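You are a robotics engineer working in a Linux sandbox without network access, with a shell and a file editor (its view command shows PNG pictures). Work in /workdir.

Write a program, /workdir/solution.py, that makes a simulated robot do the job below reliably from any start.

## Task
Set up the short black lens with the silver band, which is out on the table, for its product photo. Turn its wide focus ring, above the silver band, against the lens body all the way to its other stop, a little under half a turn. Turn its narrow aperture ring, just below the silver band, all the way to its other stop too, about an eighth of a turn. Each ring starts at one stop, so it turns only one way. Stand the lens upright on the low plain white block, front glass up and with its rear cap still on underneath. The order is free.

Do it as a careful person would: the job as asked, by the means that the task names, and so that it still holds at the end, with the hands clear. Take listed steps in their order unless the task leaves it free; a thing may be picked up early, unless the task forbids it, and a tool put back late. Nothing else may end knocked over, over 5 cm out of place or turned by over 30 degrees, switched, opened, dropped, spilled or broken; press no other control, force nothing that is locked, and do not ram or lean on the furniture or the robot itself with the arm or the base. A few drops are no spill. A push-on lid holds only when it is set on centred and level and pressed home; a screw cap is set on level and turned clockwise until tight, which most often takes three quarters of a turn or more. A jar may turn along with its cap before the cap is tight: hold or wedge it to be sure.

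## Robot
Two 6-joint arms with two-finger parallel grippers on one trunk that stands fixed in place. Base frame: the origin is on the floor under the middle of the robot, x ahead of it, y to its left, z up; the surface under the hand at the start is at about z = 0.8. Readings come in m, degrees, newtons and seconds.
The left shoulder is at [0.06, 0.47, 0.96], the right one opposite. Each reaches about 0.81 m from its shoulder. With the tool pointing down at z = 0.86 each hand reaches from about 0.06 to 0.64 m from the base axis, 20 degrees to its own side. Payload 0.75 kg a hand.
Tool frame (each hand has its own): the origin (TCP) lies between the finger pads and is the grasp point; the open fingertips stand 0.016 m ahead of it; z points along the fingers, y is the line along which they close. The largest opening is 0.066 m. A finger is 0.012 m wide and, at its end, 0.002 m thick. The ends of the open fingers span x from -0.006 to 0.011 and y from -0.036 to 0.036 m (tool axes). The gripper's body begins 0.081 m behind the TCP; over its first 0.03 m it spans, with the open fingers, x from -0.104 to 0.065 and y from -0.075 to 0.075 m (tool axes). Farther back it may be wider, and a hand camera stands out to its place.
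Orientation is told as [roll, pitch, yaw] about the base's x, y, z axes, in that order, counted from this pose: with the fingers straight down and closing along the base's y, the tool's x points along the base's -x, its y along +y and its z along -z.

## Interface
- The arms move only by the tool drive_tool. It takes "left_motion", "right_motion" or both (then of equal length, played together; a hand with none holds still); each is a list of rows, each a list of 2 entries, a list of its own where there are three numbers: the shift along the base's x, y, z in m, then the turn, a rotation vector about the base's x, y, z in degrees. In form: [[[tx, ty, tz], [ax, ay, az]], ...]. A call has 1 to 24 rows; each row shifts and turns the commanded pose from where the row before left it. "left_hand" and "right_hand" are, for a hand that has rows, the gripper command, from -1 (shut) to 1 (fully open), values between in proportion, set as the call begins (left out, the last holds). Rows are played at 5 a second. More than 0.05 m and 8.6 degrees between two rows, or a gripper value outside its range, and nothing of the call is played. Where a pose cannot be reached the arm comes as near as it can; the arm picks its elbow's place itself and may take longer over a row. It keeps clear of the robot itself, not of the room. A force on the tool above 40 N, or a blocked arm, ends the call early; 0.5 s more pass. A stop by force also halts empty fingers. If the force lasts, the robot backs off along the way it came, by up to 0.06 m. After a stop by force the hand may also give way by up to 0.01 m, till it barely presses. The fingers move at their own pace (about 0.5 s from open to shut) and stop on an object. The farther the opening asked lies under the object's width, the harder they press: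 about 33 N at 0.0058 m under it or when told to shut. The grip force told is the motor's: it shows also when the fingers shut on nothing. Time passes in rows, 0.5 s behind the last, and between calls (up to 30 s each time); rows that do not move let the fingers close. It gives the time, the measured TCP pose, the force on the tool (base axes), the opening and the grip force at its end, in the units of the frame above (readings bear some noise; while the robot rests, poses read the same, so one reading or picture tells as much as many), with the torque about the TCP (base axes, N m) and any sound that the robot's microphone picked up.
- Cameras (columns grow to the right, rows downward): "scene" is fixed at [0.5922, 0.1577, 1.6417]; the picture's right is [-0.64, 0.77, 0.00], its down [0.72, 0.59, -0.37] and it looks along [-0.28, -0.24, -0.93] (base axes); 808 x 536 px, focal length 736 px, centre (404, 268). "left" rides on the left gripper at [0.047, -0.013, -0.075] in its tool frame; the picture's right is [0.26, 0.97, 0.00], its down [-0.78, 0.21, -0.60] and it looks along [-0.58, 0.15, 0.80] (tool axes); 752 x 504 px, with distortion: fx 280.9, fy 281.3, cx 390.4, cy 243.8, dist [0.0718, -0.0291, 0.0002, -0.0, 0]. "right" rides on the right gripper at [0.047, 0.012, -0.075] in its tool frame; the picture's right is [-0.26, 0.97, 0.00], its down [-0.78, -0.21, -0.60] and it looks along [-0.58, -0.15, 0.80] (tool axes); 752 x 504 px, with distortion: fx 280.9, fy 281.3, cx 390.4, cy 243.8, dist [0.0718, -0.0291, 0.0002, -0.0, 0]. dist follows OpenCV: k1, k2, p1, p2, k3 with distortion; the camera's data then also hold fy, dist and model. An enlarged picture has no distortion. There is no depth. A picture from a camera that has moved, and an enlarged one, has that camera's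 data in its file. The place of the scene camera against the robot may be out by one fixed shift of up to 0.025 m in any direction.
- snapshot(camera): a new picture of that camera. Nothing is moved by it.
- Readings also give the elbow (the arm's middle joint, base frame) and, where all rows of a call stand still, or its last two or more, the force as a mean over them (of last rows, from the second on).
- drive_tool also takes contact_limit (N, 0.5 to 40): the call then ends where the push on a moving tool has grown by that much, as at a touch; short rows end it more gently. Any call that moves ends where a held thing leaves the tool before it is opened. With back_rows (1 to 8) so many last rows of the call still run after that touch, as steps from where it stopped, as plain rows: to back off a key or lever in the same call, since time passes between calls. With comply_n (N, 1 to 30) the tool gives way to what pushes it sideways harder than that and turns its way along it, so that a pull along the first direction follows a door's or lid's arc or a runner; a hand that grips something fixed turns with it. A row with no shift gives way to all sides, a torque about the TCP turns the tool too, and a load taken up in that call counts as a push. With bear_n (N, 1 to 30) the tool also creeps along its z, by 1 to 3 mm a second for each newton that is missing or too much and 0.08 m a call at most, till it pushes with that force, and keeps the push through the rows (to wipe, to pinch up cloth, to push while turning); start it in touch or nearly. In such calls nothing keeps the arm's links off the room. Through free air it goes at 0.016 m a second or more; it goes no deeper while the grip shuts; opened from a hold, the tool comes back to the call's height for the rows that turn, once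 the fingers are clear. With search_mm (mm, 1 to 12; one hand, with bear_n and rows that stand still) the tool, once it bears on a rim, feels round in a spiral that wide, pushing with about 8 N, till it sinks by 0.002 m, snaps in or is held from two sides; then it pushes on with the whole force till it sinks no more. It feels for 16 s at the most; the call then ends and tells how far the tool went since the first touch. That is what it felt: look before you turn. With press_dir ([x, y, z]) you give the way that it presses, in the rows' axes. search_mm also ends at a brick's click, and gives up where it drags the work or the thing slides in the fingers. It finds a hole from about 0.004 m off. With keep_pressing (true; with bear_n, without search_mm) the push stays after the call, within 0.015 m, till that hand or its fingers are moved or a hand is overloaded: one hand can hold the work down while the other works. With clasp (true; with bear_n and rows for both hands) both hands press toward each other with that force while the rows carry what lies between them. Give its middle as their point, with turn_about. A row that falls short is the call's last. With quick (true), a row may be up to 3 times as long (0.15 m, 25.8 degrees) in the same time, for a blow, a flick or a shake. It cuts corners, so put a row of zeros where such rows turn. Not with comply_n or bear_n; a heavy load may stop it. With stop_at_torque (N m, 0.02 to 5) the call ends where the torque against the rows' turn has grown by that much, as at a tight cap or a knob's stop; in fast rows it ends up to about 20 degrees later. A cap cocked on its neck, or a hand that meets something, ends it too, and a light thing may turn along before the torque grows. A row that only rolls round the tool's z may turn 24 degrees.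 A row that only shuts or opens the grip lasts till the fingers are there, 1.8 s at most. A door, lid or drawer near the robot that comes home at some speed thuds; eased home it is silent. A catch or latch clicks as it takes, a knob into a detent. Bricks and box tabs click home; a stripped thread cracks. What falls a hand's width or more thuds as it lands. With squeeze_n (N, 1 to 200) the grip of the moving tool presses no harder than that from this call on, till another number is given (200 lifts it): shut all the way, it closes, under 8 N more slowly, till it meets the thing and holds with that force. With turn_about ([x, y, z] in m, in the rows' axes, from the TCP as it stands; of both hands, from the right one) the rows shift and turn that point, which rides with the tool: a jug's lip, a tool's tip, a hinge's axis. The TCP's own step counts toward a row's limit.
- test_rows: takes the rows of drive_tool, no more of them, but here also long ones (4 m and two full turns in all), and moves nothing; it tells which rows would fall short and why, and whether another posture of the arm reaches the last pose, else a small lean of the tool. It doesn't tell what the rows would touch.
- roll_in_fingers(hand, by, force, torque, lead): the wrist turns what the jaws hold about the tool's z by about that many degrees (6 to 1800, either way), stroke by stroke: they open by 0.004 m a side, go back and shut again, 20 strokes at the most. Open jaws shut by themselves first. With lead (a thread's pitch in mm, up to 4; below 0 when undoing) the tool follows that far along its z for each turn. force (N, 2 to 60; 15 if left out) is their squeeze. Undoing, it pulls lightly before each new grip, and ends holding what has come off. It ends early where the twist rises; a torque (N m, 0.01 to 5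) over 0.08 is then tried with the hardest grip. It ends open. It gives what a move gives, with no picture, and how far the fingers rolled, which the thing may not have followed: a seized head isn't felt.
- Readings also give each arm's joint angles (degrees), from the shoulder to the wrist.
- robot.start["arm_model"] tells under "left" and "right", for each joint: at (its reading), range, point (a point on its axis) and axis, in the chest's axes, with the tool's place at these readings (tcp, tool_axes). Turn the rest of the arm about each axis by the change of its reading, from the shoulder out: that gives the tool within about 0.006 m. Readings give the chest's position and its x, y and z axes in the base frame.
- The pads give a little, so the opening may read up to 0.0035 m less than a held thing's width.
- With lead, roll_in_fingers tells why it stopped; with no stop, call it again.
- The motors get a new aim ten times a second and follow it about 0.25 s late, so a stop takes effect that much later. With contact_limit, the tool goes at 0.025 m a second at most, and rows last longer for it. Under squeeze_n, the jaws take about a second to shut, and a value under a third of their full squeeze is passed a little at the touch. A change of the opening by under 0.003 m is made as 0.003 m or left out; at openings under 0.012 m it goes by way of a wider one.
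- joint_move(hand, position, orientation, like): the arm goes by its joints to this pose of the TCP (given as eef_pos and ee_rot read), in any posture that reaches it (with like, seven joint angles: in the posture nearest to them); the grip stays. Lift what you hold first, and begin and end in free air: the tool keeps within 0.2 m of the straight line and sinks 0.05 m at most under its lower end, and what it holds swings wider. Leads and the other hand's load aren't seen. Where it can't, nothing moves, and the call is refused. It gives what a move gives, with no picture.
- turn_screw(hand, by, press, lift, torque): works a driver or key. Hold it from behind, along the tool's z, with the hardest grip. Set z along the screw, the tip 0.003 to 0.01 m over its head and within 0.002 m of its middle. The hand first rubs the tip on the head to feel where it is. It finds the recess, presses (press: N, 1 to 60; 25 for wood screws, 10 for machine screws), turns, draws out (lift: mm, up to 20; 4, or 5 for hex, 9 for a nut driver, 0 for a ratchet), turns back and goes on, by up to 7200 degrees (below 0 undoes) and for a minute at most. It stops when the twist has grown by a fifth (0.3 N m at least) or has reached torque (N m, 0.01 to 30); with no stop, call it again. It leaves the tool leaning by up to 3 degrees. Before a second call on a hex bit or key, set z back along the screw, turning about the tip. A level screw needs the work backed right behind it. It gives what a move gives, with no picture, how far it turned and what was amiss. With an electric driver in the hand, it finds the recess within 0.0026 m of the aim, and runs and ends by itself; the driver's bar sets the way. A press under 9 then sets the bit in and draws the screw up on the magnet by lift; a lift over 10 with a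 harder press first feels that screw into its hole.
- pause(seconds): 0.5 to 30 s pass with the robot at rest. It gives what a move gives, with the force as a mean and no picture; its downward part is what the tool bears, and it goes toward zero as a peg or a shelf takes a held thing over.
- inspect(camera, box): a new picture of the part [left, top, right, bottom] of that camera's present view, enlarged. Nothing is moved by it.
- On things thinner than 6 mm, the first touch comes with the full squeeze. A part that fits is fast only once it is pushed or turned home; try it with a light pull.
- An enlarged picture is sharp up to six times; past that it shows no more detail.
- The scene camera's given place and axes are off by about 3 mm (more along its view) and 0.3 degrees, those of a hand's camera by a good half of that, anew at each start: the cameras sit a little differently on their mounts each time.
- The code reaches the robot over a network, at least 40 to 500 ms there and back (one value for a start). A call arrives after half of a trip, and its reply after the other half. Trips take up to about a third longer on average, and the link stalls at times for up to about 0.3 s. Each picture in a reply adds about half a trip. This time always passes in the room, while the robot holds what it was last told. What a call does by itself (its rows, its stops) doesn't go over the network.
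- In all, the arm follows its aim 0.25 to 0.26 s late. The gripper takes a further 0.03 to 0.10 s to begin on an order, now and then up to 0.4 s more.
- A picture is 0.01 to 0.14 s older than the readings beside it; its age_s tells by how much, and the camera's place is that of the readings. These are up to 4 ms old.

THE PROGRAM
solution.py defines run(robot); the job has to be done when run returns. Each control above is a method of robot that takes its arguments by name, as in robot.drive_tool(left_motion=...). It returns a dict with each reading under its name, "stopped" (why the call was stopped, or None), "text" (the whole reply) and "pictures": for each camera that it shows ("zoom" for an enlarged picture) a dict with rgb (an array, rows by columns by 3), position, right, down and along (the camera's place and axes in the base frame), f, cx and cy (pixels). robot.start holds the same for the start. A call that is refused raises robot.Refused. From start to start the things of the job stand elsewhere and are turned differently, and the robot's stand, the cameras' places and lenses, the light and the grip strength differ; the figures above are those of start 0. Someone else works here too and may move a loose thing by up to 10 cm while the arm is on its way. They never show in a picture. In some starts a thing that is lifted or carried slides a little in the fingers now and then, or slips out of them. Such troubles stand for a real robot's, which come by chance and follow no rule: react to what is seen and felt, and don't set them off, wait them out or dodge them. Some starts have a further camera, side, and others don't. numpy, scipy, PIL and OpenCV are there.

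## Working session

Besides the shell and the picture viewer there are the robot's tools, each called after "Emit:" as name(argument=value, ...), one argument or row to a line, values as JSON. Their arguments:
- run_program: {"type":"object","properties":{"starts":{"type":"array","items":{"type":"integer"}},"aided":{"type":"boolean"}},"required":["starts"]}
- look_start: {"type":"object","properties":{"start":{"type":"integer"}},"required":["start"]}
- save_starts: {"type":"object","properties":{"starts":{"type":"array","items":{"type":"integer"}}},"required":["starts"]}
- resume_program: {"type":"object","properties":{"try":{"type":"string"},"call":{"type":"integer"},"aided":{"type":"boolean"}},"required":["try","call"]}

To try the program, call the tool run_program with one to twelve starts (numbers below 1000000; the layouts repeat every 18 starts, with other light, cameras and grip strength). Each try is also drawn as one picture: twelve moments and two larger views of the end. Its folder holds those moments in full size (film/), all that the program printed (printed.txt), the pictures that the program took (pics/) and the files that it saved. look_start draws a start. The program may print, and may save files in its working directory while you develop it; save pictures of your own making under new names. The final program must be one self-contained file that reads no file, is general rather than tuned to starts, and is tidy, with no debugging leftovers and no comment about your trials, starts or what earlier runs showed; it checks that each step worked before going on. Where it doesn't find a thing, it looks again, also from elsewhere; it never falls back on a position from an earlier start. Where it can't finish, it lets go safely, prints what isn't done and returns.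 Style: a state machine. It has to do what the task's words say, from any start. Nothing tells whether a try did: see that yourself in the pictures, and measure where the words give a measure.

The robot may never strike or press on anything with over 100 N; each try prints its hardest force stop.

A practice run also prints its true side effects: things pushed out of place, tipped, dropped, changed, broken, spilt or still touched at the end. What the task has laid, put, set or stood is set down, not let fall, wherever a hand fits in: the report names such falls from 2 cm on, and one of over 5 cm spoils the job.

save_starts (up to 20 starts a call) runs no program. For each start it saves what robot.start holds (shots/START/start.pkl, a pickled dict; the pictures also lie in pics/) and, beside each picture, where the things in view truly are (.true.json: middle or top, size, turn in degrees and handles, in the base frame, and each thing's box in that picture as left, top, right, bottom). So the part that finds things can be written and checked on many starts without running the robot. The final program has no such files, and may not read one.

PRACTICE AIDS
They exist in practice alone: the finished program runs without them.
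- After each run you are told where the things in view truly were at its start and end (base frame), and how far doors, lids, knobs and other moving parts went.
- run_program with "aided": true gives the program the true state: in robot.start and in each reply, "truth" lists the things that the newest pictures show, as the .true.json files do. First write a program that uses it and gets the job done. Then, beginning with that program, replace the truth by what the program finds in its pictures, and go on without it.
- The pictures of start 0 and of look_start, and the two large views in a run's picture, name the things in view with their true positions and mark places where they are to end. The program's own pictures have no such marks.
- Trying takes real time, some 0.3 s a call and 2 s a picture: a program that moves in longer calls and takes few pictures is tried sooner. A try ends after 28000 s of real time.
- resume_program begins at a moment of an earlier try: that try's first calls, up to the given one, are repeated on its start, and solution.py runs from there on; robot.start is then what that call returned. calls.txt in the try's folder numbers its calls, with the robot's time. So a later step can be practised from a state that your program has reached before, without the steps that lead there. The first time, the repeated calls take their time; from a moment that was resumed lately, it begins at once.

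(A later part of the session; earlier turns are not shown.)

View /workdir/pics/lenses.png

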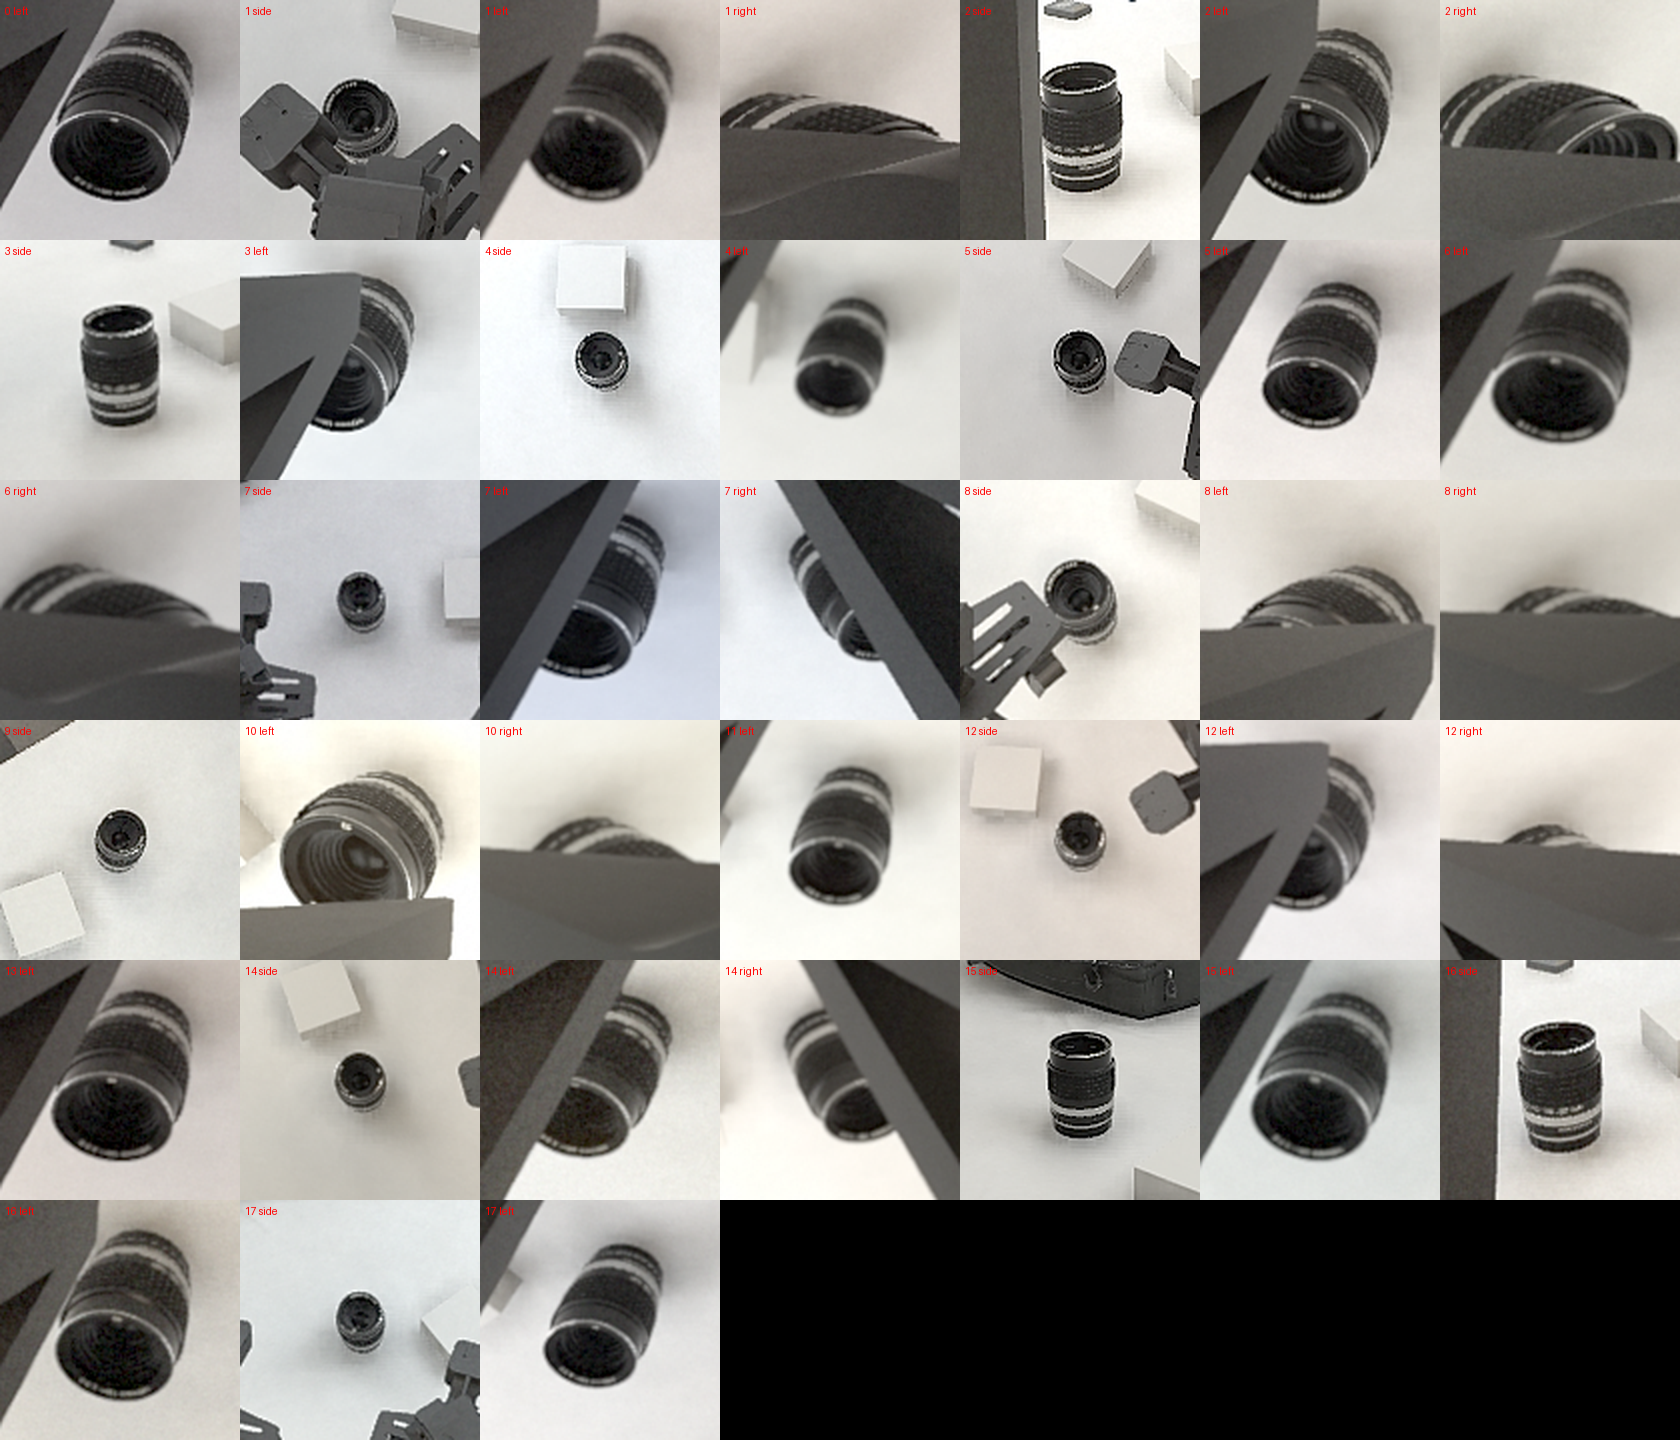

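```bash
mkdir -p /workdir/dev; cd /workdir; cat > dev/base.py <<'EOF'
import numpy as np, pickle, time, cv2
from scipy.spatial.transform import Rotation as Rot
R0=np.diag([-1.,1.,-1.])
def rot_of(rpy): return Rot.from_euler('xyz',rpy,degrees=True).as_matrix()@R0
def rpy_of(R): return Rot.from_matrix(R@R0.T).as_euler('xyz',degrees=True)
def rv(v): return Rot.from_rotvec(np.radians(v)).as_matrix()
def aim(az,pitch,roll=0):
    """tool pointing along azimuth az, pitch deg below level"""
    return rv([0,0,az])@rv([0,pitch-90,0])@R0@rv([0,0,roll])
SH={'left':np.array([.06,.47,.96]),'right':np.array([.06,-.47,.96])}
def pose(r,h): return np.array(r[h+'_eef_pos']),rot_of(r[h+'_ee_rot'])
LOG=[]
class Bot:
    def __init__(s,robot):
        s.robot=robot; s.r=robot.start; s.cmd={h:pose(s.r,h) for h in SH}; LOG.append(('start',{},robot.start))
    def call(s,name,**k):
        r=getattr(s.robot,name)(**k); LOG.append((name,k,r))
        if 'left_eef_pos' in r: s.r=r
        return r
    def show(s,h,tag=''):
        r=s.r;p,R=pose(r,h);cp,cR=s.cmd[h]
        print(tag,h,'t',r['time'],'p',p,'err',np.round((p-cp)*1e3,1),np.round(Rot.from_matrix(R@cR.T).as_rotvec(degrees=True),1),'F',r[h+'_force'],'T',r[h+'_ft_torque'],'w',r[h+'_width'],r[h+'_grasp_force'],'q',r[h+'_joint angles'],r['stopped'])
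    def go(s,h,p,R,step=.03,ang=7,hold=0,**k):
        cp,cR=s.cmd[h];d=np.array(p)-cp;w=Rot.from_matrix(R@cR.T).as_rotvec(degrees=True)
        n=max(1,int(np.ceil(max(np.linalg.norm(d)/step,np.linalg.norm(w)/ang))))
        rows=[[(d/n).tolist(),(w/n).tolist()]]*n+[[[0,0,0],[0,0,0]]]*hold
        for i in range(0,len(rows),24): r=s.call('drive_tool',**{h+'_motion':rows[i:i+24]},**k)
        s.cmd[h]=(np.array(p),R); s.show(h); return r
def dump(): pickle.dump(LOG,open('log.pkl','wb'))
EOF
cat > dev/e1.py <<'EOF'
def run(robot):
    b=Bot(robot)
    print([m for m in dir(robot) if not m.startswith('_')])
    print(robot.start.get('truth'))
    L=np.array([.49,.09,.8])
    d=L-SH['left'];az=np.degrees(np.arctan2(d[1],d[0]));u=np.array([np.cos(np.radians(az)),np.sin(np.radians(az)),0])
    try:
        r=b.go('left',L-u*.12+[0,0,.16],aim(az,40)); print(r['text'],list(r), list(r['pictures']))
        r=b.call('snapshot',camera='left'); print(r['text'],list(r), list(r['pictures']))
        r=b.go('left',L-u*.10+[0,0,.06],aim(az,40))
        b.call('snapshot',camera='left')
        r=b.call('inspect',camera='left',box=[240,120,480,360]); print(r['text'],{k:v for k,v in r['pictures']['zoom'].items() if k!='rgb'},r['pictures']['zoom']['rgb'].shape)
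        r=b.go('left',L-u*.06+[0,0,.045],aim(az,40))
        b.call('snapshot',camera='left')
        b.call('inspect',camera='left',box=[230,100,530,400])
        b.call('snapshot',camera='scene')
        b.call('snapshot',camera='right')
        for i in range(3): b.go('left',*b.cmd['left'])
        for i in range(5): b.go('left',b.cmd['left'][0]+[0,0,.002],b.cmd['left'][1])
        for i in range(5): b.go('left',b.cmd['left'][0]+[0.002,0.002,0],b.cmd['left'][1])
        for i in range(5): b.go('left',b.cmd['left'][0]-[0.002,0.002,0],b.cmd['left'][1])
    finally: dump()
EOF
cat dev/base.py dev/e1.py > solution.py
```

```text
(no output)
```

Emit:
run_program(
  starts=[0],
  aided=true,
)

```text
start 0: the program ran to its end; ended at 33 s after 28 calls; force stops 0; side effects: none; picture: runs/002_start0/film.png
truly, at the start (base frame, m): focus ring middle [0.49, 0.09, 0.857], turned to 0.0 degrees (shut 0.0, open 150.0); fixed telephoto aperture ring middle [0.49, 0.09, 0.818], turned to 0.0 degrees (shut 0.0, open 45.0); rear lens cap middle [0.49, 0.09, 0.806], turned -90.0 degrees; low display block middle [0.509, -0.076, 0.82], turned -120.0 degrees; fixed telephoto lens middle [0.49, 0.09, 0.848], turned -90.0 degrees; zip pull middle [0.662, 0.32, 0.86], turned -169.0 degrees
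truly, at the end (base frame, m): focus ring middle [0.49, 0.09, 0.857], turned to 0.0 degrees (shut 0.0, open 150.0); fixed telephoto aperture ring middle [0.49, 0.09, 0.818], turned to 0.0 degrees (shut 0.0, open 45.0); rear lens cap middle [0.49, 0.09, 0.806], turned -90.0 degrees; low display block middle [0.509, -0.076, 0.82], turned -120.0 degrees; fixed telephoto lens middle [0.49, 0.09, 0.848], turned -90.0 degrees; zip pull middle [0.662, 0.32, 0.86], turned -169.0 degrees; zip pull middle [0.74, 0.26, 0.849], turned -91.0 degrees; zip pull middle [0.791, 0.293, 1.031], turned -84.0 degrees
truly, parts that move: focus ring turns from 0 (shut) to 150 (open) degrees: 0 at the start, 0 to 0 on the way, 0 at the end; fixed telephoto aperture ring turns from 0 (shut) to 45 (open) degrees: 0 at the start, 0 to 0 on the way, 0 at the end
3  0.8 -0.5] F [-5.7, 1.8, 1.6] T [-0.05, -0.31, 0.14] w 0.066 0.1 q [41.0, 10.7, 0.0, 119.0, 38.7, 1.5, -39.2] None
 left t 17.9 p [0.4328 0.1422 0.9217] err [-12.2  12.5  70.7] [ 0.2  0.9 -0.4] F [-1.4, 0.5, 0.5] T [0.0, -0.07, -0.05] w 0.066 0.0 q [41.0, 10.7, 0.0, 119.0, 40.2, 1.5, -40.5] None
 left t 19.2 p [0.4327 0.142  0.9218] err [-12.3  12.3  68.8] [ 0.2  0.9 -0.5] F [-3.5, -1.2, -1.7] T [0.02, -0.36, 0.1] w 0.066 0.1 q [41.0, 10.7, 0.0, 119.0, 41.3, 1.6, -41.6] None
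 left t 20.3 p [0.4327 0.1426 0.9214] err [-12.3  12.9  66.4] [ 0.2  1.1 -0.4] F [-2.7, -1.0, -2.3] T [-0.04, -0.31, 0.22] w 0.066 0.0 q [40.8, 10.7, 0.0, 118.9, 41.3, 1.9, -41.6] None
 left t 21.6 p [0.4332 0.1434 0.9216] err [-13.8  11.7  66.6] [ 0.3  1.1 -0.6] F [-2.9, -1.0, -1.8] T [0.02, -0.38, 0.14] w 0.066 0.0 q [40.6, 10.7, 0.0, 118.9, 41.9, 2.0, -42.5] None
 left t 22.8 p [0.4347 0.1452 0.9213] err [-14.3  11.5  66.3] [ 0.4  1.1 -0.6] F [-3.1, -0.9, -1.6] T [0.01, -0.38, 0.15] w 0.066 0.0 q [40.3, 10.7, 0.0, 118.9, 44.0, 2.3, -44.8] None
 left t 24.0 p [0.4366 0.1475 0.9217] err [-14.4  11.8  66.7] [ 0.6  1.1 -0.5] F [-3.7, -0.9, -0.9] T [0.0, -0.36, 0.19] w 0.066 0.1 q [39.8, 10.6, 0.0, 118.8, 47.9, 2.6, -49.1] None
 left t 25.2 p [0.4389 0.15   0.9217] err [-14.1  12.3  66.7] [ 0.5  1.  -0.5] F [-5.9, 0.9, -0.4] T [0.0, -0.35, 0.17] w 0.066 0.0 q [39.2, 10.6, 0.0, 118.8, 52.4, 3.0, -54.0] None
 left t 26.3 p [0.4409 0.1522 0.9224] err [-14.1  12.5  67.4] [ 0.4  1.1 -0.5] F [-6.5, 0.0, -0.7] T [0.07, -0.32, 0.25] w 0.066 0.1 q [38.8, 10.6, 0.0, 118.7, 56.2, 3.3, -58.1] None
 left t 27.5 p [0.4406 0.1511 0.9228] err [-12.4  13.4  67.8] [ 0.1  1.1 -0.5] F [1.0, 0.3, -0.1] T [0.02, 0.18, -0.26] w 0.066 0.1 q [38.8, 10.6, 0.0, 118.7, 58.5, 3.3, -60.0] None
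 left t 28.7 p [0.439  0.1485 0.9233] err [-12.   12.8  68.3] [-0.   1.1 -0.6] F [2.4, 0.4, -0.7] T [-0.06, 0.36, -0.22] w 0.066 0.0 q [39.3, 10.6, 0.0, 118.7, 57.8, 3.1, -59.1] None
 left t 29.9 p [0.4372 0.1461 0.9233] err [-11.8  12.4  68.3] [-0.1  1.1 -0.6] F [4.9, -1.4, -1.5] T [-0.05, 0.39, -0.24] w 0.066 0.0 q [39.7, 10.6, 0.0, 118.7, 56.0, 2.8, -57.0] None
 left t 31.3 p [0.4352 0.1438 0.9237] err [-11.8  12.1  68.7] [-0.1  1.  -0.5] F [5.2, -2.8, -1.7] T [-0.03, 0.35, -0.16] w 0.066 0.1 q [40.2, 10.6, 0.0, 118.7, 53.8, 2.4, -54.4] None
 left t 32.4 p [0.434  0.1421 0.9236] err [-11.   12.4  68.6] [-0.2  1.  -0.6] F [4.2, -0.8, -0.7] T [-0.05, 0.37, -0.19] w 0.066 0.0 q [40.5, 10.6, 0.0, 118.7, 51.4, 2.2, -51.9] None
```

```bash
cd /workdir/runs/002_start0; ls . pics; cut -c1-900 printed.txt | head -70; cat calls.txt | head
```

```text
.:
calls.txt
film
film.png
log.pkl
pics
printed.txt
solution.py

pics:
000_left.json
000_left.png
000_right.json
000_right.png
000_scene.json
000_scene.png
002_left.json
002_left.png
005_left.json
005_left.png
006_zoom.json
006_zoom.png
008_left.json
008_left.png
009_zoom.json
009_zoom.png
010_scene.json
010_scene.png
011_right.json
011_right.png
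['Refused', 'start']
[{'name': 'focus ring', 'centre': [0.49, 0.09, 0.857], 'moves': 'turns', 'axis': [0.0, 0.0, 1.0], 'pivot': [0.49, 0.09, 0.857], 'now': 0.0, 'shut_open': [0.0, 150.0]}, {'name': 'fixed telephoto aperture ring', 'centre': [0.49, 0.09, 0.818], 'moves': 'turns', 'axis': [0.0, 0.0, 1.0], 'pivot': [0.49, 0.09, 0.818], 'now': 0.0, 'shut_open': [0.0, 45.0]}, {'name': 'rear lens cap', 'centre': [0.49, 0.09, 0.806], 'size': [0.058, 0.058, 0.012], 'yaw': -90.0, 'tilt': 0, 'foot_top_z': [0.8, 0.812]}, {'name': 'low display block', 'centre': [0.509, -0.076, 0.82], 'size': [0.09, 0.09, 0.04], 'yaw': -120.0, 'tilt': 0, 'foot_top_z': [0.8, 0.84]}, {'name': 'fixed telephoto lens', 'centre': [0.49, 0.09, 0.848], 'size': [0.06, 0.06, 0.084], 'yaw': -90.0, 'tilt': 0, 'foot_top_z': [0.806, 0.89]}, {'name': 'zip pull', 'centre': [0.662, 0.32, 0.86], 'size': [0.044, 0.028, 0.008], 'yaw': -169.0, 'tilt': 77, 'f
 left t 2.8 p [0.398  0.1681 0.9614] err [-2.1 -1.4  1.4] [ 0.2  0.7 -1. ] F [5.7, -4.5, 3.2] T [0.25, 0.18, -0.07] w 0.066 0.1 q [41.3, -1.0, 0.0, 125.5, 9.7, 6.3, -10.2] None
time: 2.8
left_eef_pos: [0.398, 0.1681, 0.9614]
left_ee_rot: [-0.5, -49.4, -42.1]
left_force: [5.7, -4.5, 3.2]
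left_ft_torque: [0.25, 0.18, -0.07]
left_width: 0.066
left_grasp_force: 0.1
left_joint angles: [41.3, -1.0, 0.0, 125.5, 9.7, 6.3, -10.2]
left_elbow: [0.1011, 0.4341, 1.2609]
right_eef_pos: [0.3241, -0.143, 1.0629]
right_ee_rot: [-0.5, 0.5, 0.1]
right_force: [-2.3, -3.4, -3.9]
right_ft_torque: [0.16, -0.24, -0.03]
right_width: 0.066
right_grasp_force: 0.0
right_joint angles: [51.0, 12.6, 0.0, 73.0, 0.1, 95.1, 50.9]
right_elbow: [0.1382, -0.3737, 1.2399]
left joints allow a turn about the tool's z of: [170.0, -200.0]
chest position: [-0.0001, 0.0, 0.9601]
chest axes: [[1.0, 0.0, 0.0], [0.0, 1.0, 0.0], [0.0, 0.0, 1.0]] ['stopped', 'text', 'time', 'left_eef_pos', 'left_ee_rot', 'left_force', 'left_ft_torque', 'left_width', 'left_grasp_force', 'left_joint angles', 'left_elbow', 'right_eef_pos', 'right_ee_rot', 'right_force', 'right_ft_torque', 'right_width', 'right_grasp_force', 'right_joint angles', 'right_elbow', "left joints allow a turn about the tool's z of", 'chest position', 'chest axes', 'truth', 'pictures'] []
taken ['stopped', 'text', 'taken', 'truth', 'pictures'] ['left']
 left t 5.3 p [0.4041 0.1666 0.9408] err [-11.   10.4  80.8] [-0.3  0.3 -0.1] F [2.0, 1.8, 5.9] T [0.21, 0.35, -0.21] w 0.066 0.0 q [41.1, 2.4, 0.0, 126.4, 25.6, 1.4, -25.6] None
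2.13 times; it has an f, cx and cy of its own {'position': array([0.3303, 0.216 , 0.953 ]), 'right': array([ 0.5164,  0.8323, -0.2018]), 'down': array([0.1715, 0.1304, 0.9766]), 'along': array([ 0.839 , -0.5389, -0.0754]), 'f': 597.6, 'cx': 438.4, 'cy': 259.6, 'age_s': 0.043} (503, 752, 3)
 left t 8.1 p [0.4304 0.1431 0.9211] err [-14.6  13.4  76.1] [ 0.5  0.8 -0.5] F [-10.7, 6.5, 2.0] T [0.03, 0.0, -0.04] w 0.066 0.0 q [41.1, 10.4, 0.0, 119.5, 35.0, 1.3, -35.5] None
 left t 12.0 p [0.4318 0.1422 0.9214] err [-13.2  12.5  76.4] [ 0.3  0.8 -0.4] F [-8.4, 5.9, 2.8] T [0.06, -0.03, -0.04] w 0.066 0.0 q [41.1, 10.6, 0.0, 119.2, 35.4, 1.3, -35.7] None
 left t 13.2 p [0.4321 0.1422 0.9216] err [-12.9  12.5  76.6] [ 0.3  0.8 -0.4] F [-8.2, 5.0, 2.3] T [0.03, -0.05, 0.0] w 0.066 0.0 q [41.1, 10.6, 0.0, 119.1, 35.4, 1.3, -35.7] None
 left t 14.3 p [0.4323 0.1421 0.9217] err [-12.7  12.4  76.7] [ 0.3  0.8 -0.3] F [-7.2, 4.2, 3.4] T [0.05, -0.05, -0.03] w 0.066 0.0 q [41.1, 10.7, 0.0, 119.1, 35.4, 1.3, -35.7] None
 left t 15.5 p [0.4326 0.1421 0.9217] err [-12.4  12.4  74.7] [ 0.2  0.7 -0.4] F [-5.5, 2.9, 2.1] T [-0.01, -0.23, 0.07] w 0.066 0.0 q [41.1, 10.7, 0.0, 119.0, 36.7, 1.3, -37.0] None
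 left t 16.8 p [0.4327 0.1423 0.9216] err [-12.3  12.6  72.6] [ 0.3  0.8 -0.5] F [-5.7, 1.8, 1.6] T [-0.05, -0.31, 0.14] w 0.066 0.1 q [41.0, 10.7, 0.0, 119.0, 38.7, 1.5, -39.2] None
 left t 17.9 p [0.4328 0.1422 0.9217] err [-12.2  12.5  70.7] [ 0.2  0.9 -0.4] F [-1.4, 0.5, 0.5] T [0.0, -0.07, -0.05] w 0.066 0.0 q [41.0, 10.7, 0.0, 119.0, 40.2, 1.5, -40.5] None
 left t 19.2 p [0.4327 0.142  0.9218] err [-12.3  12.3  68.8] [ 0.2  0.9 -0.5] F [-3.5, -1.2, -1.7] T [0.02, -0.36, 0.1] w 0.066 0.1 q [41.0, 10.7, 0.0, 119.0, 41.3, 1.6, -41.6] None
 left t 20.3 p [0.4327 0.1426 0.9214] err [-12.3  12.9  66.4] [ 0.2  1.1 -0.4] F [-2.7, -1.0, -2.3] T [-0.04, -0.31, 0.22] w 0.066 0.0 q [40.8, 10.7, 0.0, 118.9, 41.3, 1.9, -41.6] None
 left t 21.6 p [0.4332 0.1434 0.9216] err [-13.8  11.7  66.6] [ 0.3  1.1 -0.6] F [-2.9, -1.0, -1.8] T [0.02, -0.38, 0.14] w 0.066 0.0 q [40.6, 10.7, 0.0, 118.9, 41.9, 2.0, -42.5] None
 left t 22.8 p [0.4347 0.1452 0.9213] err [-14.3  11.5  66.3] [ 0.4  1.1 -0.6] F [-3.1, -0.9, -1.6] T [0.01, -0.38, 0.15] w 0.066 0.0 q [40.3, 10.7, 0.0, 118.9, 44.0, 2.3, -44.8] None
 left t 24.0 p [0.4366 0.1475 0.9217] err [-14.4  11.8  66.7] [ 0.6  1.1 -0.5] F [-3.7, -0.9, -0.9] T [0.0, -0.36, 0.19] w 0.066 0.1 q [39.8, 10.6, 0.0, 118.8, 47.9, 2.6, -49.1] None
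 left t 25.2 p [0.4389 0.15   0.9217] err [-14.1  12.3  66.7] [ 0.5  1.  -0.5] F [-5.9, 0.9, -0.4] T [0.0, -0.35, 0.17] w 0.066 0.0 q [39.2, 10.6, 0.0, 118.8, 52.4, 3.0, -54.0] None
 left t 26.3 p [0.4409 0.1522 0.9224] err [-14.1  12.5  67.4] [ 0.4  1.1 -0.5] F [-6.5, 0.0, -0.7] T [0.07, -0.32, 0.25] w 0.066 0.1 q [38.8, 10.6, 0.0, 118.7, 56.2, 3.3, -58.1] None
 left t 27.5 p [0.4406 0.1511 0.9228] err [-12.4  13.4  67.8] [ 0.1  1.1 -0.5] F [1.0, 0.3, -0.1] T [0.02, 0.18, -0.26] w 0.066 0.1 q [38.8, 10.6, 0.0, 118.7, 58.5, 3.3, -60.0] None
 left t 28.7 p [0.439  0.1485 0.9233] err [-12.   12.8  68.3] [-0.   1.1 -0.6] F [2.4, 0.4, -0.7] T [-0.06, 0.36, -0.22] w 0.066 0.0 q [39.3, 10.6, 0.0, 118.7, 57.8, 3.1, -59.1] None
 left t 29.9 p [0.4372 0.1461 0.9233] err [-11.8  12.4  68.3] [-0.1  1.1 -0.6] F [4.9, -1.4, -1.5] T [-0.05, 0.39, -0.24] w 0.066 0.0 q [39.7, 10.6, 0.0, 118.7, 56.0, 2.8, -57.0] None
 left t 31.3 p [0.4352 0.1438 0.9237] err [-11.8  12.1  68.7] [-0.1  1.  -0.5] F [5.2, -2.8, -1.7] T [-0.03, 0.35, -0.16] w 0.066 0.1 q [40.2, 10.6, 0.0, 118.7, 53.8, 2.4, -54.4] None
 left t 32.4 p [0.434  0.1421 0.9236] err [-11.   12.4  68.6] [-0.2  1.  -0.6] F [4.2, -0.8, -0.7] T [-0.05, 0.37, -0.19] w 0.066 0.0 q [40.5, 10.6, 0.0, 118.7, 51.4, 2.2, -51.9] None
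1 2.8 s drive_tool
2 3.3 s snapshot
3 5.3 s drive_tool
4 5.8 s snapshot
5 6.4 s inspect
6 8.1 s drive_tool
7 8.6 s snapshot
8 9.2 s inspect
9 9.9 s snapshot
10 10.6 s snapshot
```

View /workdir/runs/002_start0/film.png

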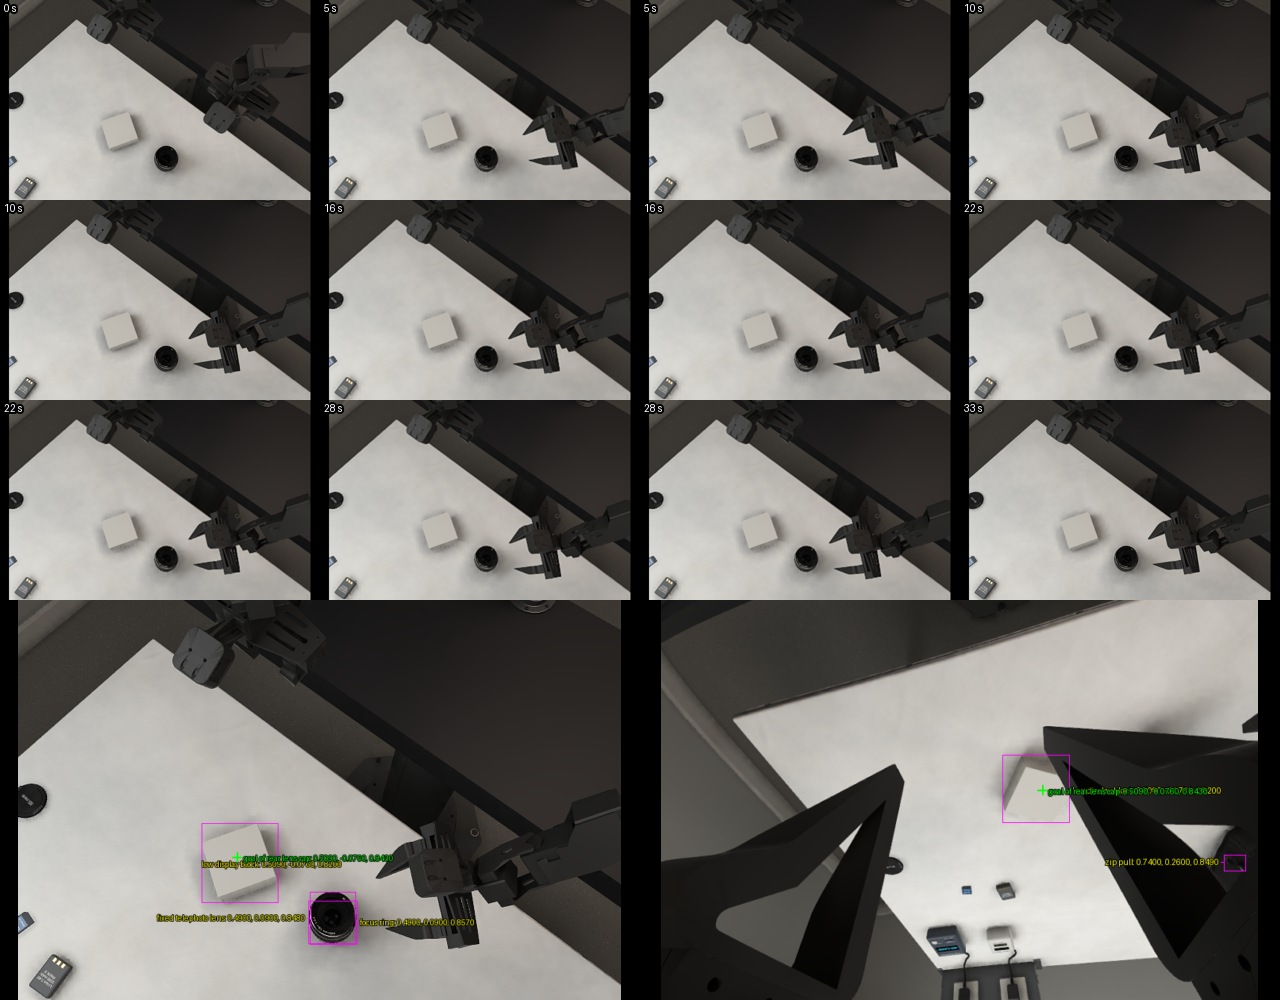

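View /workdir/runs/002_start0/pics/008_left.png

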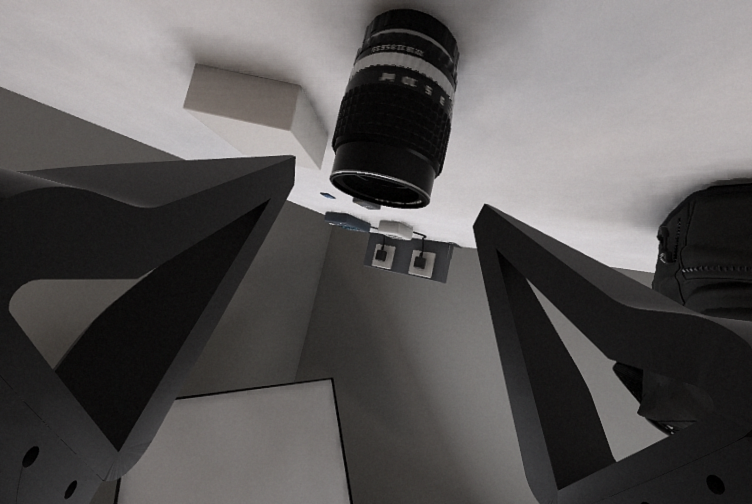

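View /workdir/runs/002_start0/pics/010_scene.png

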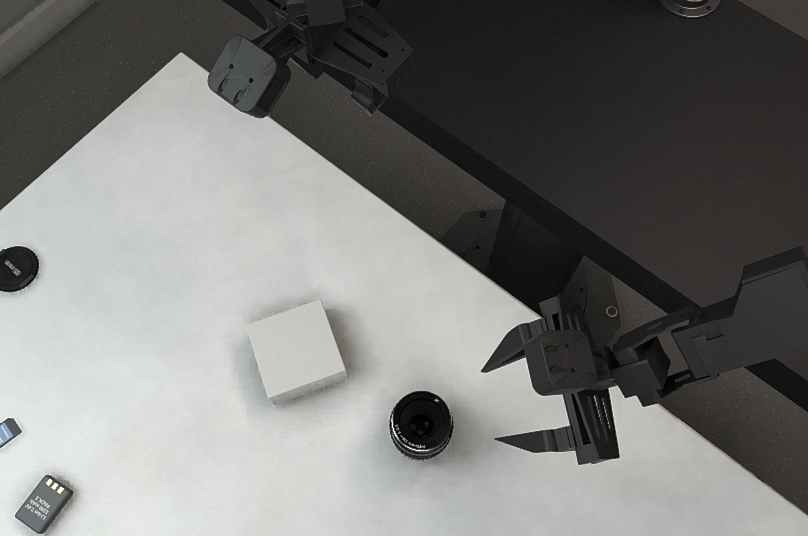

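```bash
cd /workdir/runs/002_start0; python3 -c "
import pickle
L=pickle.load(open('log.pkl','rb'))
print(L[3][2]['text']); print(L[6][2]['text'])"
```

```text
time: 5.3
left_eef_pos: [0.4041, 0.1666, 0.9408]
left_ee_rot: [-0.6, -50.0, -41.1]
left_force: [2.0, 1.8, 5.9]
left_ft_torque: [0.21, 0.35, -0.21]
left_width: 0.066
left_grasp_force: 0.0
left_joint angles: [41.1, 2.4, 0.0, 126.4, 25.6, 1.4, -25.6]
left_elbow: [0.114, 0.4229, 1.2569]
left hand out of reach, approached as far as the arm can: row 2 (row 2: the arm can't take that pose from this posture; short by 0.023 m and 0.0 degrees)
right_eef_pos: [0.3243, -0.1431, 1.0631]
right_ee_rot: [-0.5, 0.5, 0.0]
right_force: [-3.4, -2.5, -2.9]
right_ft_torque: [0.14, -0.24, -0.02]
right_width: 0.066
right_grasp_force: 0.2
right_joint angles: [51.0, 12.6, 0.0, 73.0, 0.1, 95.1, 50.9]
right_elbow: [0.1382, -0.3737, 1.2399]
left joints allow a turn about the tool's z of: [140.0, -290.0]
chest position: [-0.0001, 0.0, 0.9601]
chest axes: [[1.0, 0.0, 0.0], [0.0, 1.0, 0.0], [0.0, 0.0, 1.0]]
time: 8.1
left_eef_pos: [0.4304, 0.1431, 0.9211]
left_ee_rot: [-0.2, -49.1, -41.8]
left_force: [-10.7, 6.5, 2.0]
left_ft_torque: [0.03, 0.0, -0.04]
left_width: 0.066
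left_grasp_force: 0.0
left_joint angles: [41.1, 10.4, 0.0, 119.5, 35.0, 1.3, -35.5]
left_elbow: [0.145, 0.3961, 1.244]
right_eef_pos: [0.3244, -0.1431, 1.0631]
right_ee_rot: [-0.5, 0.5, 0.0]
right_force: [-2.8, -2.4, -3.1]
right_ft_torque: [0.08, -0.16, -0.02]
right_width: 0.066
right_grasp_force: 0.0
right_joint angles: [51.0, 12.6, 0.0, 72.9, 0.1, 95.2, 50.9]
right_elbow: [0.1382, -0.3737, 1.2399]
left joints allow a turn about the tool's z of: [120.0, -310.0]
chest position: [-0.0001, 0.0, 0.9601]
chest axes: [[1.0, 0.0, 0.0], [0.0, 1.0, 0.0], [0.0, 0.0, 1.0]]
```

```bash
cd /workdir; cat >> dev/base.py <<'EOF'
from scipy.optimize import least_squares
class Kin:
    def __init__(s,start,h):
        m=start['arm_model'][h]; c=np.array(start['chest position'])
        s.at=np.array(m['at']); s.pt=np.array(m['point'])+c; s.ax=np.array(m['axis']); s.rng=np.array(m['range'])
        s.p=np.array(m['tcp'])+c; s.R=np.array(m['tool_axes']).T; s.h=h
    def fk(s,q):
        p,R=s.p,s.R
        for j in range(6,-1,-1):
            Q=rv(s.ax[j]*(q[j]-s.at[j])); p=s.pt[j]+Q@(p-s.pt[j]); R=Q@R
        return p,R
    def ik(s,p,R,q0):
        I=[0,1,3,4,5,6]
        def full(x): q=np.zeros(7); q[I]=x; return q
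        def res(x):
            a,B=s.fk(full(x)); return np.r_[(a-p)*1e3,Rot.from_matrix(B@R.T).as_rotvec(degrees=True)*3]
        o=least_squares(res,np.array(q0,float)[I],bounds=(s.rng[I,0],s.rng[I,1]))
        return full(o.x),np.linalg.norm(o.fun)
def azim(h,p): d=np.array(p)-SH[h]; return np.degrees(np.arctan2(d[1],d[0]))
def unit(az): return np.array([np.cos(np.radians(az)),np.sin(np.radians(az)),0])
def jm(b,h,p,R,like):
    r=b.call('joint_move',hand=h,position=list(map(float,p)),orientation=rpy_of(R).tolist(),like=list(map(float,like)))
    b.cmd[h]=(np.array(p),R); b.show(h,'jm'); return r
EOF
cat > dev/k1.py <<'EOF'
from base import *
st=pickle.load(open('../shots/0/start.pkl','rb'))
K={h:Kin(st,h) for h in SH}
np.set_printoptions(precision=3,suppress=True,linewidth=150)
k=K['left']; print(np.linalg.norm(np.diff(k.pt,axis=0),axis=1), np.linalg.norm(k.p-k.pt[5]))
print(k.fk([41.1, 10.4, 0.0, 119.5, 35.0, 1.3, -35.5])[0])
for pitch in [0,15,30,45,60,75,90]:
  for z in [.83,.88]:
    out=[]
    for d in [.45,.5,.55,.6,.65,.7,.75]:
        p=SH['left']+unit(-45)*d;p[2]=z
        q,e=k.ik(p,aim(-45,pitch),[45,20,0,90,0,30,0])
        out.append(f'{q[3]:4.0f}/{q[5]:4.0f}' if e<1 else '   -     ')
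    print(pitch,z,*out)
EOF
cd dev; python3 k1.py
```

```text
[0.048 0.    0.306 0.2   0.1   0.105] 0.19981393845275178
[0.43  0.143 0.921]
0 0.83  136/ -91  126/ -82  115/ -73  103/ -65   90/ -56   74/ -46    -     
0 0.88  140/ -83  130/ -75  119/ -67  107/ -59   93/ -51   78/ -43   58/ -32
15 0.83  139/ -67  128/ -59  117/ -51  105/ -43   91/ -35   75/ -26   55/ -15
15 0.88  141/ -57  130/ -51  119/ -44  107/ -37   93/ -30   77/ -22   57/ -11
30 0.83  136/ -40  126/ -33  114/ -27  101/ -20   87/ -12   70/  -3   46/   9
30 0.88  137/ -30  126/ -25  114/ -19  101/ -13   87/  -6   70/   2   46/  14
45 0.83  130/ -13  119/  -8  106/  -2   93/   5   77/  13   57/  23    -     
45 0.88  129/  -3  117/   1  105/   6   92/  12   76/  19   55/  29    -     
60 0.83  120/  12  108/  17   95/  23   79/  31   60/  40   24/  57    -     
60 0.88  118/  21  106/  25   93/  31   77/  37   57/  47    -         -     
75 0.83  108/  35   94/  41   79/  48   60/  57   25/  74    -         -     
75 0.88  105/  43   92/  48   76/  55   56/  64    -         -         -     
90 0.83   94/  57   78/  64   59/  73   20/  92    -         -         -     
90 0.88   91/  65   75/  71   55/  80    -         -         -         -     
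```

```bash
cd /workdir; cat > dev/e2.py <<'EOF'
def run(robot):
    b=Bot(robot); K={h:Kin(robot.start,h) for h in SH}
    L=np.array([.49,.09,.8])
    az=azim('left',L);u=unit(az)
    try:
        p=L-u*.08+[0,0,.16];R=aim(az,20)
        q,e=K['left'].ik(p,R,[45,20,0,110,0,-30,0]); print(q,e)
        r=jm(b,'left',p,R,q); print(r['text'])
        r=b.go('left',L-u*.08+[0,0,.06],aim(az,30))
        b.call('snapshot',camera='left')
        r=b.go('left',L-u*.055+[0,0,.055],aim(az,30))
        b.call('snapshot',camera='left')
        b.call('inspect',camera='left',box=[250,60,520,330])
        b.call('inspect',camera='left',box=[300,80,480,200])
        # right hand looks at the left hand and the lens
        az2=azim('right',L);u2=unit(az2)
        p=L-u2*.13+[0,0,.18];R=aim(az2,20)
        q,e=K['right'].ik(p,R,[45,20,0,110,0,-30,0]); print(q,e)
        r=jm(b,'right',p,R,q)
        b.go('right',L-u2*.13+[0,0,.13],aim(az2,25))
        b.call('snapshot',camera='right')
        b.call('snapshot',camera='scene')
        b.call('inspect',camera='scene',box=[360,360,600,520])
        for i in range(2): b.go('left',*b.cmd['left'])
        for i in range(4): b.go('left',b.cmd['left'][0]+[0,0,.001],b.cmd['left'][1])
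        for i in range(4): b.go('left',b.cmd['left'][0]-[0,0,.001],b.cmd['left'][1])
        for i in range(4): b.go('left',b.cmd['left'][0]+[0.001,0.001,0],b.cmd['left'][1])
        for i in range(4): b.go('left',b.cmd['left'][0]-[0.001,0.001,0],b.cmd['left'][1])
        b.go('left',b.cmd['left'][0],b.cmd['left'][1],hold=10)
        b.call('snapshot',camera='left')
    finally: dump()
EOF
cat dev/base.py dev/e2.py > solution.py
```

```text
(no output)
```

Emit:
run_program(
  starts=[0],
  aided=true,
)

```text
start 0: the program ran to its end; ended at 41 s after 32 calls; force stops 0; side effects: none; picture: runs/003_start0/film.png
truly, at the start (base frame, m): focus ring middle [0.49, 0.09, 0.857], turned to 0.0 degrees (shut 0.0, open 150.0); fixed telephoto aperture ring middle [0.49, 0.09, 0.818], turned to 0.0 degrees (shut 0.0, open 45.0); rear lens cap middle [0.49, 0.09, 0.806], turned -90.0 degrees; low display block middle [0.509, -0.076, 0.82], turned -120.0 degrees; fixed telephoto lens middle [0.49, 0.09, 0.848], turned -90.0 degrees; zip pull middle [0.662, 0.32, 0.86], turned -169.0 degrees
truly, at the end (base frame, m): focus ring middle [0.49, 0.09, 0.857], turned to 0.0 degrees (shut 0.0, open 150.0); fixed telephoto aperture ring middle [0.49, 0.09, 0.818], turned to 0.0 degrees (shut 0.0, open 45.0); rear lens cap middle [0.49, 0.09, 0.806], turned -90.0 degrees; low display block middle [0.509, -0.076, 0.82], turned -120.0 degrees; fixed telephoto lens middle [0.49, 0.09, 0.848], turned -90.0 degrees; zip pull middle [0.662, 0.32, 0.86], turned -169.0 degrees; zip pull middle [0.74, 0.26, 0.849], turned -91.0 degrees; zip pull middle [0.791, 0.293, 1.031], turned -84.0 degrees; camera battery middle [0.806, -0.177, 0.806],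 turned -82.0 degrees
truly, parts that move: focus ring turns from 0 (shut) to 150 (open) degrees: 0 at the start, 0 to 0 on the way, 0 at the end; fixed telephoto aperture ring turns from 0 (shut) to 45 (open) degrees: 0 at the start, 0 to 0 on the way, 0 at the end
.3, 0.2] None
 left t 22.7 p [0.4469 0.1297 0.849 ] err [ -1.9   3.3 -10. ] [ 0.7  0.8 -0. ] F [-0.2, 0.8, -0.4] T [-0.24, -0.37, -0.05] w 0.066 0.1 q [41.3, 25.4, 0.0, 122.0, -0.4, -26.3, 0.2] None
 left t 23.9 p [0.4469 0.1297 0.8489] err [-1.9  3.3 -9.1] [ 0.7  0.8 -0. ] F [0.7, 0.9, -1.1] T [-0.2, -0.28, -0.06] w 0.066 0.0 q [41.3, 25.4, 0.0, 122.0, -0.4, -26.2, 0.2] None
 left t 25.1 p [0.4469 0.1297 0.8489] err [-1.9  3.3 -8.1] [0.8 0.9 0.1] F [-2.3, 3.6, 2.6] T [-0.01, -0.08, -0.07] w 0.066 0.1 q [41.3, 25.5, 0.0, 122.0, -0.3, -26.2, 0.2] None
 left t 26.2 p [0.4468 0.1294 0.8489] err [-2.   3.  -7.1] [0.7 0.9 0.1] F [-1.0, 3.2, 4.7] T [0.17, 0.16, -0.07] w 0.066 0.1 q [41.4, 25.5, 0.0, 122.0, 0.0, -26.2, 0.1] None
 left t 27.4 p [0.4465 0.1291 0.8492] err [-2.3  2.7 -5.8] [0.7 0.9 0.1] F [-2.3, 3.8, 5.4] T [0.36, 0.34, -0.1] w 0.066 0.0 q [41.4, 25.5, 0.0, 121.9, 0.1, -26.3, 0.0] None
 left t 28.5 p [0.4463 0.1286 0.8493] err [-3.5  1.2 -5.7] [ 0.8  0.8 -0.1] F [-2.1, 0.2, 5.1] T [0.3, 0.36, 0.09] w 0.066 0.0 q [41.4, 25.5, 0.0, 121.9, -0.2, -26.3, 0.0] None
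 left t 29.7 p [0.4469 0.1293 0.849 ] err [-3.9  0.9 -6. ] [ 0.8  0.8 -0.1] F [-3.1, 2.1, 5.0] T [0.18, 0.28, 0.13] w 0.066 0.1 q [41.2, 25.5, 0.0, 121.9, -0.7, -26.3, 0.3] None
 left t 30.8 p [0.4478 0.1303 0.8491] err [-4.   0.9 -5.9] [ 0.8  0.8 -0.1] F [-3.9, 0.4, 5.3] T [0.19, 0.24, 0.09] w 0.066 0.1 q [41.0, 25.5, 0.0, 121.9, -1.1, -26.3, 0.6] None
 left t 32.0 p [0.4488 0.1314 0.8492] err [-4.   1.  -5.8] [ 0.8  0.8 -0.1] F [-3.6, 1.5, 6.2] T [0.19, 0.24, 0.08] w 0.066 0.0 q [40.8, 25.5, 0.0, 121.9, -1.5, -26.4, 0.9] None
 left t 33.1 p [0.4491 0.1316 0.8492] err [-2.7  2.2 -5.8] [0.6 0.8 0.1] F [-3.8, 4.9, 3.5] T [-0.06, -0.12, -0.08] w 0.066 0.0 q [40.8, 25.6, 0.0, 121.9, -1.3, -26.4, 0.9] None
 left t 34.3 p [0.4491 0.1314 0.8492] err [-1.7  3.  -5.8] [0.6 0.8 0.2] F [-2.1, 5.4, 2.8] T [-0.04, -0.13, -0.06] w 0.066 0.1 q [40.8, 25.6, 0.0, 121.9, -1.1, -26.4, 0.8] None
 left t 35.5 p [0.4485 0.1306 0.849 ] err [-1.3  3.2 -6. ] [0.6 0.8 0.2] F [0.6, 1.1, 4.5] T [0.29, 0.26, -0.05] w 0.066 0.1 q [41.0, 25.6, 0.0, 121.8, -0.7, -26.4, 0.5] None
 left t 36.6 p [0.4476 0.1296 0.8489] err [-1.2  3.2 -6.1] [0.6 0.8 0.2] F [-2.8, 4.1, 5.6] T [0.14, 0.13, -0.11] w 0.066 0.1 q [41.2, 25.6, 0.0, 121.8, -0.2, -26.4, 0.2] None
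 left t 39.8 p [0.4476 0.1292 0.8488] err [-1.2  2.8 -6.2] [0.6 0.8 0.2] F [-2.5, 3.0, 4.7] T [0.13, 0.08, -0.06] w 0.066 0.0 q [41.3, 25.6, 0.0, 121.8, -0.2, -26.4, 0.2] None
```

```bash
cd /workdir/runs/003_start0; ls pics | grep png; grep -E "^(jm| )" printed.txt | cut -c1-200 | head -14; python3 -c "
from PIL import Image
import numpy as np
def g(f): 
    a=np.array(Image.open('pics/'+f).convert('RGB')); return Image.fromarray((255*(a/255.)**.65).astype('uint8'))
import glob,os
fs=sorted(os.path.basename(f) for f in glob.glob('pics/*.png'))[3:]
W=Image.new('RGB',(752*2,504*3))
for i,f in enumerate([fs[1],fs[2],fs[3],fs[4],fs[5],fs[6]]):
    im=g(f)
    if i<4: im=im.rotate(180)
    W.paste(im,((i%2)*752,(i//2)*504))
W.save('/workdir/pics/t.png')"
```

```text
000_left.png
000_right.png
000_scene.png
004_left.png
006_left.png
007_zoom.png
008_zoom.png
012_right.png
013_scene.png
014_zoom.png
038_left.png
 -8.53473774e-03 -2.70863146e+01 -4.74361709e-02] 1.126415660239407e-13
jm left t 3.3 p [0.429  0.1421 0.9418] err [ -1.1  -0.9 -18.2] [ 1.4  1.9 -0.1] F [10.7, -10.2, -6.0] T [0.29, 0.3, 0.01] w 0.066 0.1 q [41.6, 10.3, 0.0, 128.7, -0.1, -26.7, 0.3] None
 left t 5.1 p [0.4252 0.1465 0.8549] err [-4.9  3.5 -5.1] [0.6 0.7 0.1] F [-9.7, 6.9, 6.4] T [0.12, 0.18, 0.03] w 0.066 0.0 q [41.6, 21.6, 0.0, 128.2, 0.2, -28.8, -0.1] None
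 left t 7.0 p [0.4447 0.1304 0.8506] err [-4.1  4.  -4.4] [ 0.6  0.6 -0.1] F [-10.0, 6.5, 5.5] T [-0.27, -0.25, 0.08] w 0.066 0.1 q [41.4, 25.1, 0.0, 122.6, -0.4, -26.8, 0.1] None
 -5.08927954e-02 -1.66842060e+01  4.59192297e-03] 2.398914949942937e-13
jm right t 12.3 p [ 0.4122 -0.0143  0.9755] err [ 1.4 -1.2 -4.5] [-0.7  0.7 -0.3] F [1.5, 1.7, 5.6] T [-0.27, 0.23, -0.02] w 0.066 0.0 q [52.3, 18.0, 0.0, 108.8, 0.3, -15.8, -0.1] None
 right t 13.6 p [ 0.4109 -0.0151  0.9245] err [ 0.1 -2.  -5.5] [-0.6  0.6 -0.3] F [-5.7, -6.9, 2.5] T [0.26, -0.16, -0.05] w 0.066 0.1 q [52.4, 23.0, 0.0, 109.0, 0.6, -16.2, -0.4] None
 left t 16.8 p [0.4469 0.1294 0.8503] err [-1.9  3.  -4.7] [ 0.6  0.6 -0.1] F [-5.6, 3.8, 4.0] T [-0.16, -0.16, 0.03] w 0.066 0.0 q [41.3, 25.4, 0.0, 122.0, -0.5, -26.5, 0.2] None
 left t 17.9 p [0.447  0.1294 0.8502] err [-1.8  3.  -4.8] [ 0.6  0.6 -0.1] F [-4.9, 2.8, 4.5] T [-0.15, -0.15, 0.03] w 0.066 0.1 q [41.3, 25.4, 0.0, 122.0, -0.5, -26.5, 0.2] None
 left t 19.2 p [0.4471 0.1295 0.8502] err [-1.7  3.1 -5.8] [ 0.6  0.7 -0. ] F [-1.8, 2.7, 3.2] T [-0.14, -0.19, -0.1] w 0.066 0.0 q [41.3, 25.4, 0.0, 122.0, -0.4, -26.5, 0.2] None
 left t 20.3 p [0.447  0.1295 0.8499] err [-1.8  3.1 -7.1] [ 0.6  0.7 -0. ] F [-2.1, 3.2, 1.4] T [-0.24, -0.33, -0.06] w 0.066 0.2 q [41.3, 25.4, 0.0, 122.0, -0.4, -26.5, 0.2] None
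 left t 21.5 p [0.4471 0.1297 0.8492] err [-1.7  3.3 -8.8] [ 0.7  0.7 -0. ] F [-1.8, 1.9, -0.5] T [-0.25, -0.32, -0.08] w 0.066 0.1 q [41.3, 25.4, 0.0, 122.0, -0.4, -26.3, 0.2] None
 left t 22.7 p [0.4469 0.1297 0.849 ] err [ -1.9   3.3 -10. ] [ 0.7  0.8 -0. ] F [-0.2, 0.8, -0.4] T [-0.24, -0.37, -0.05] w 0.066 0.1 q [41.3, 25.4, 0.0, 122.0, -0.4, -26.3, 0.2] None
 left t 23.9 p [0.4469 0.1297 0.8489] err [-1.9  3.3 -9.1] [ 0.7  0.8 -0. ] F [0.7, 0.9, -1.1] T [-0.2, -0.28, -0.06] w 0.066 0.0 q [41.3, 25.4, 0.0, 122.0, -0.4, -26.2, 0.2] None
```

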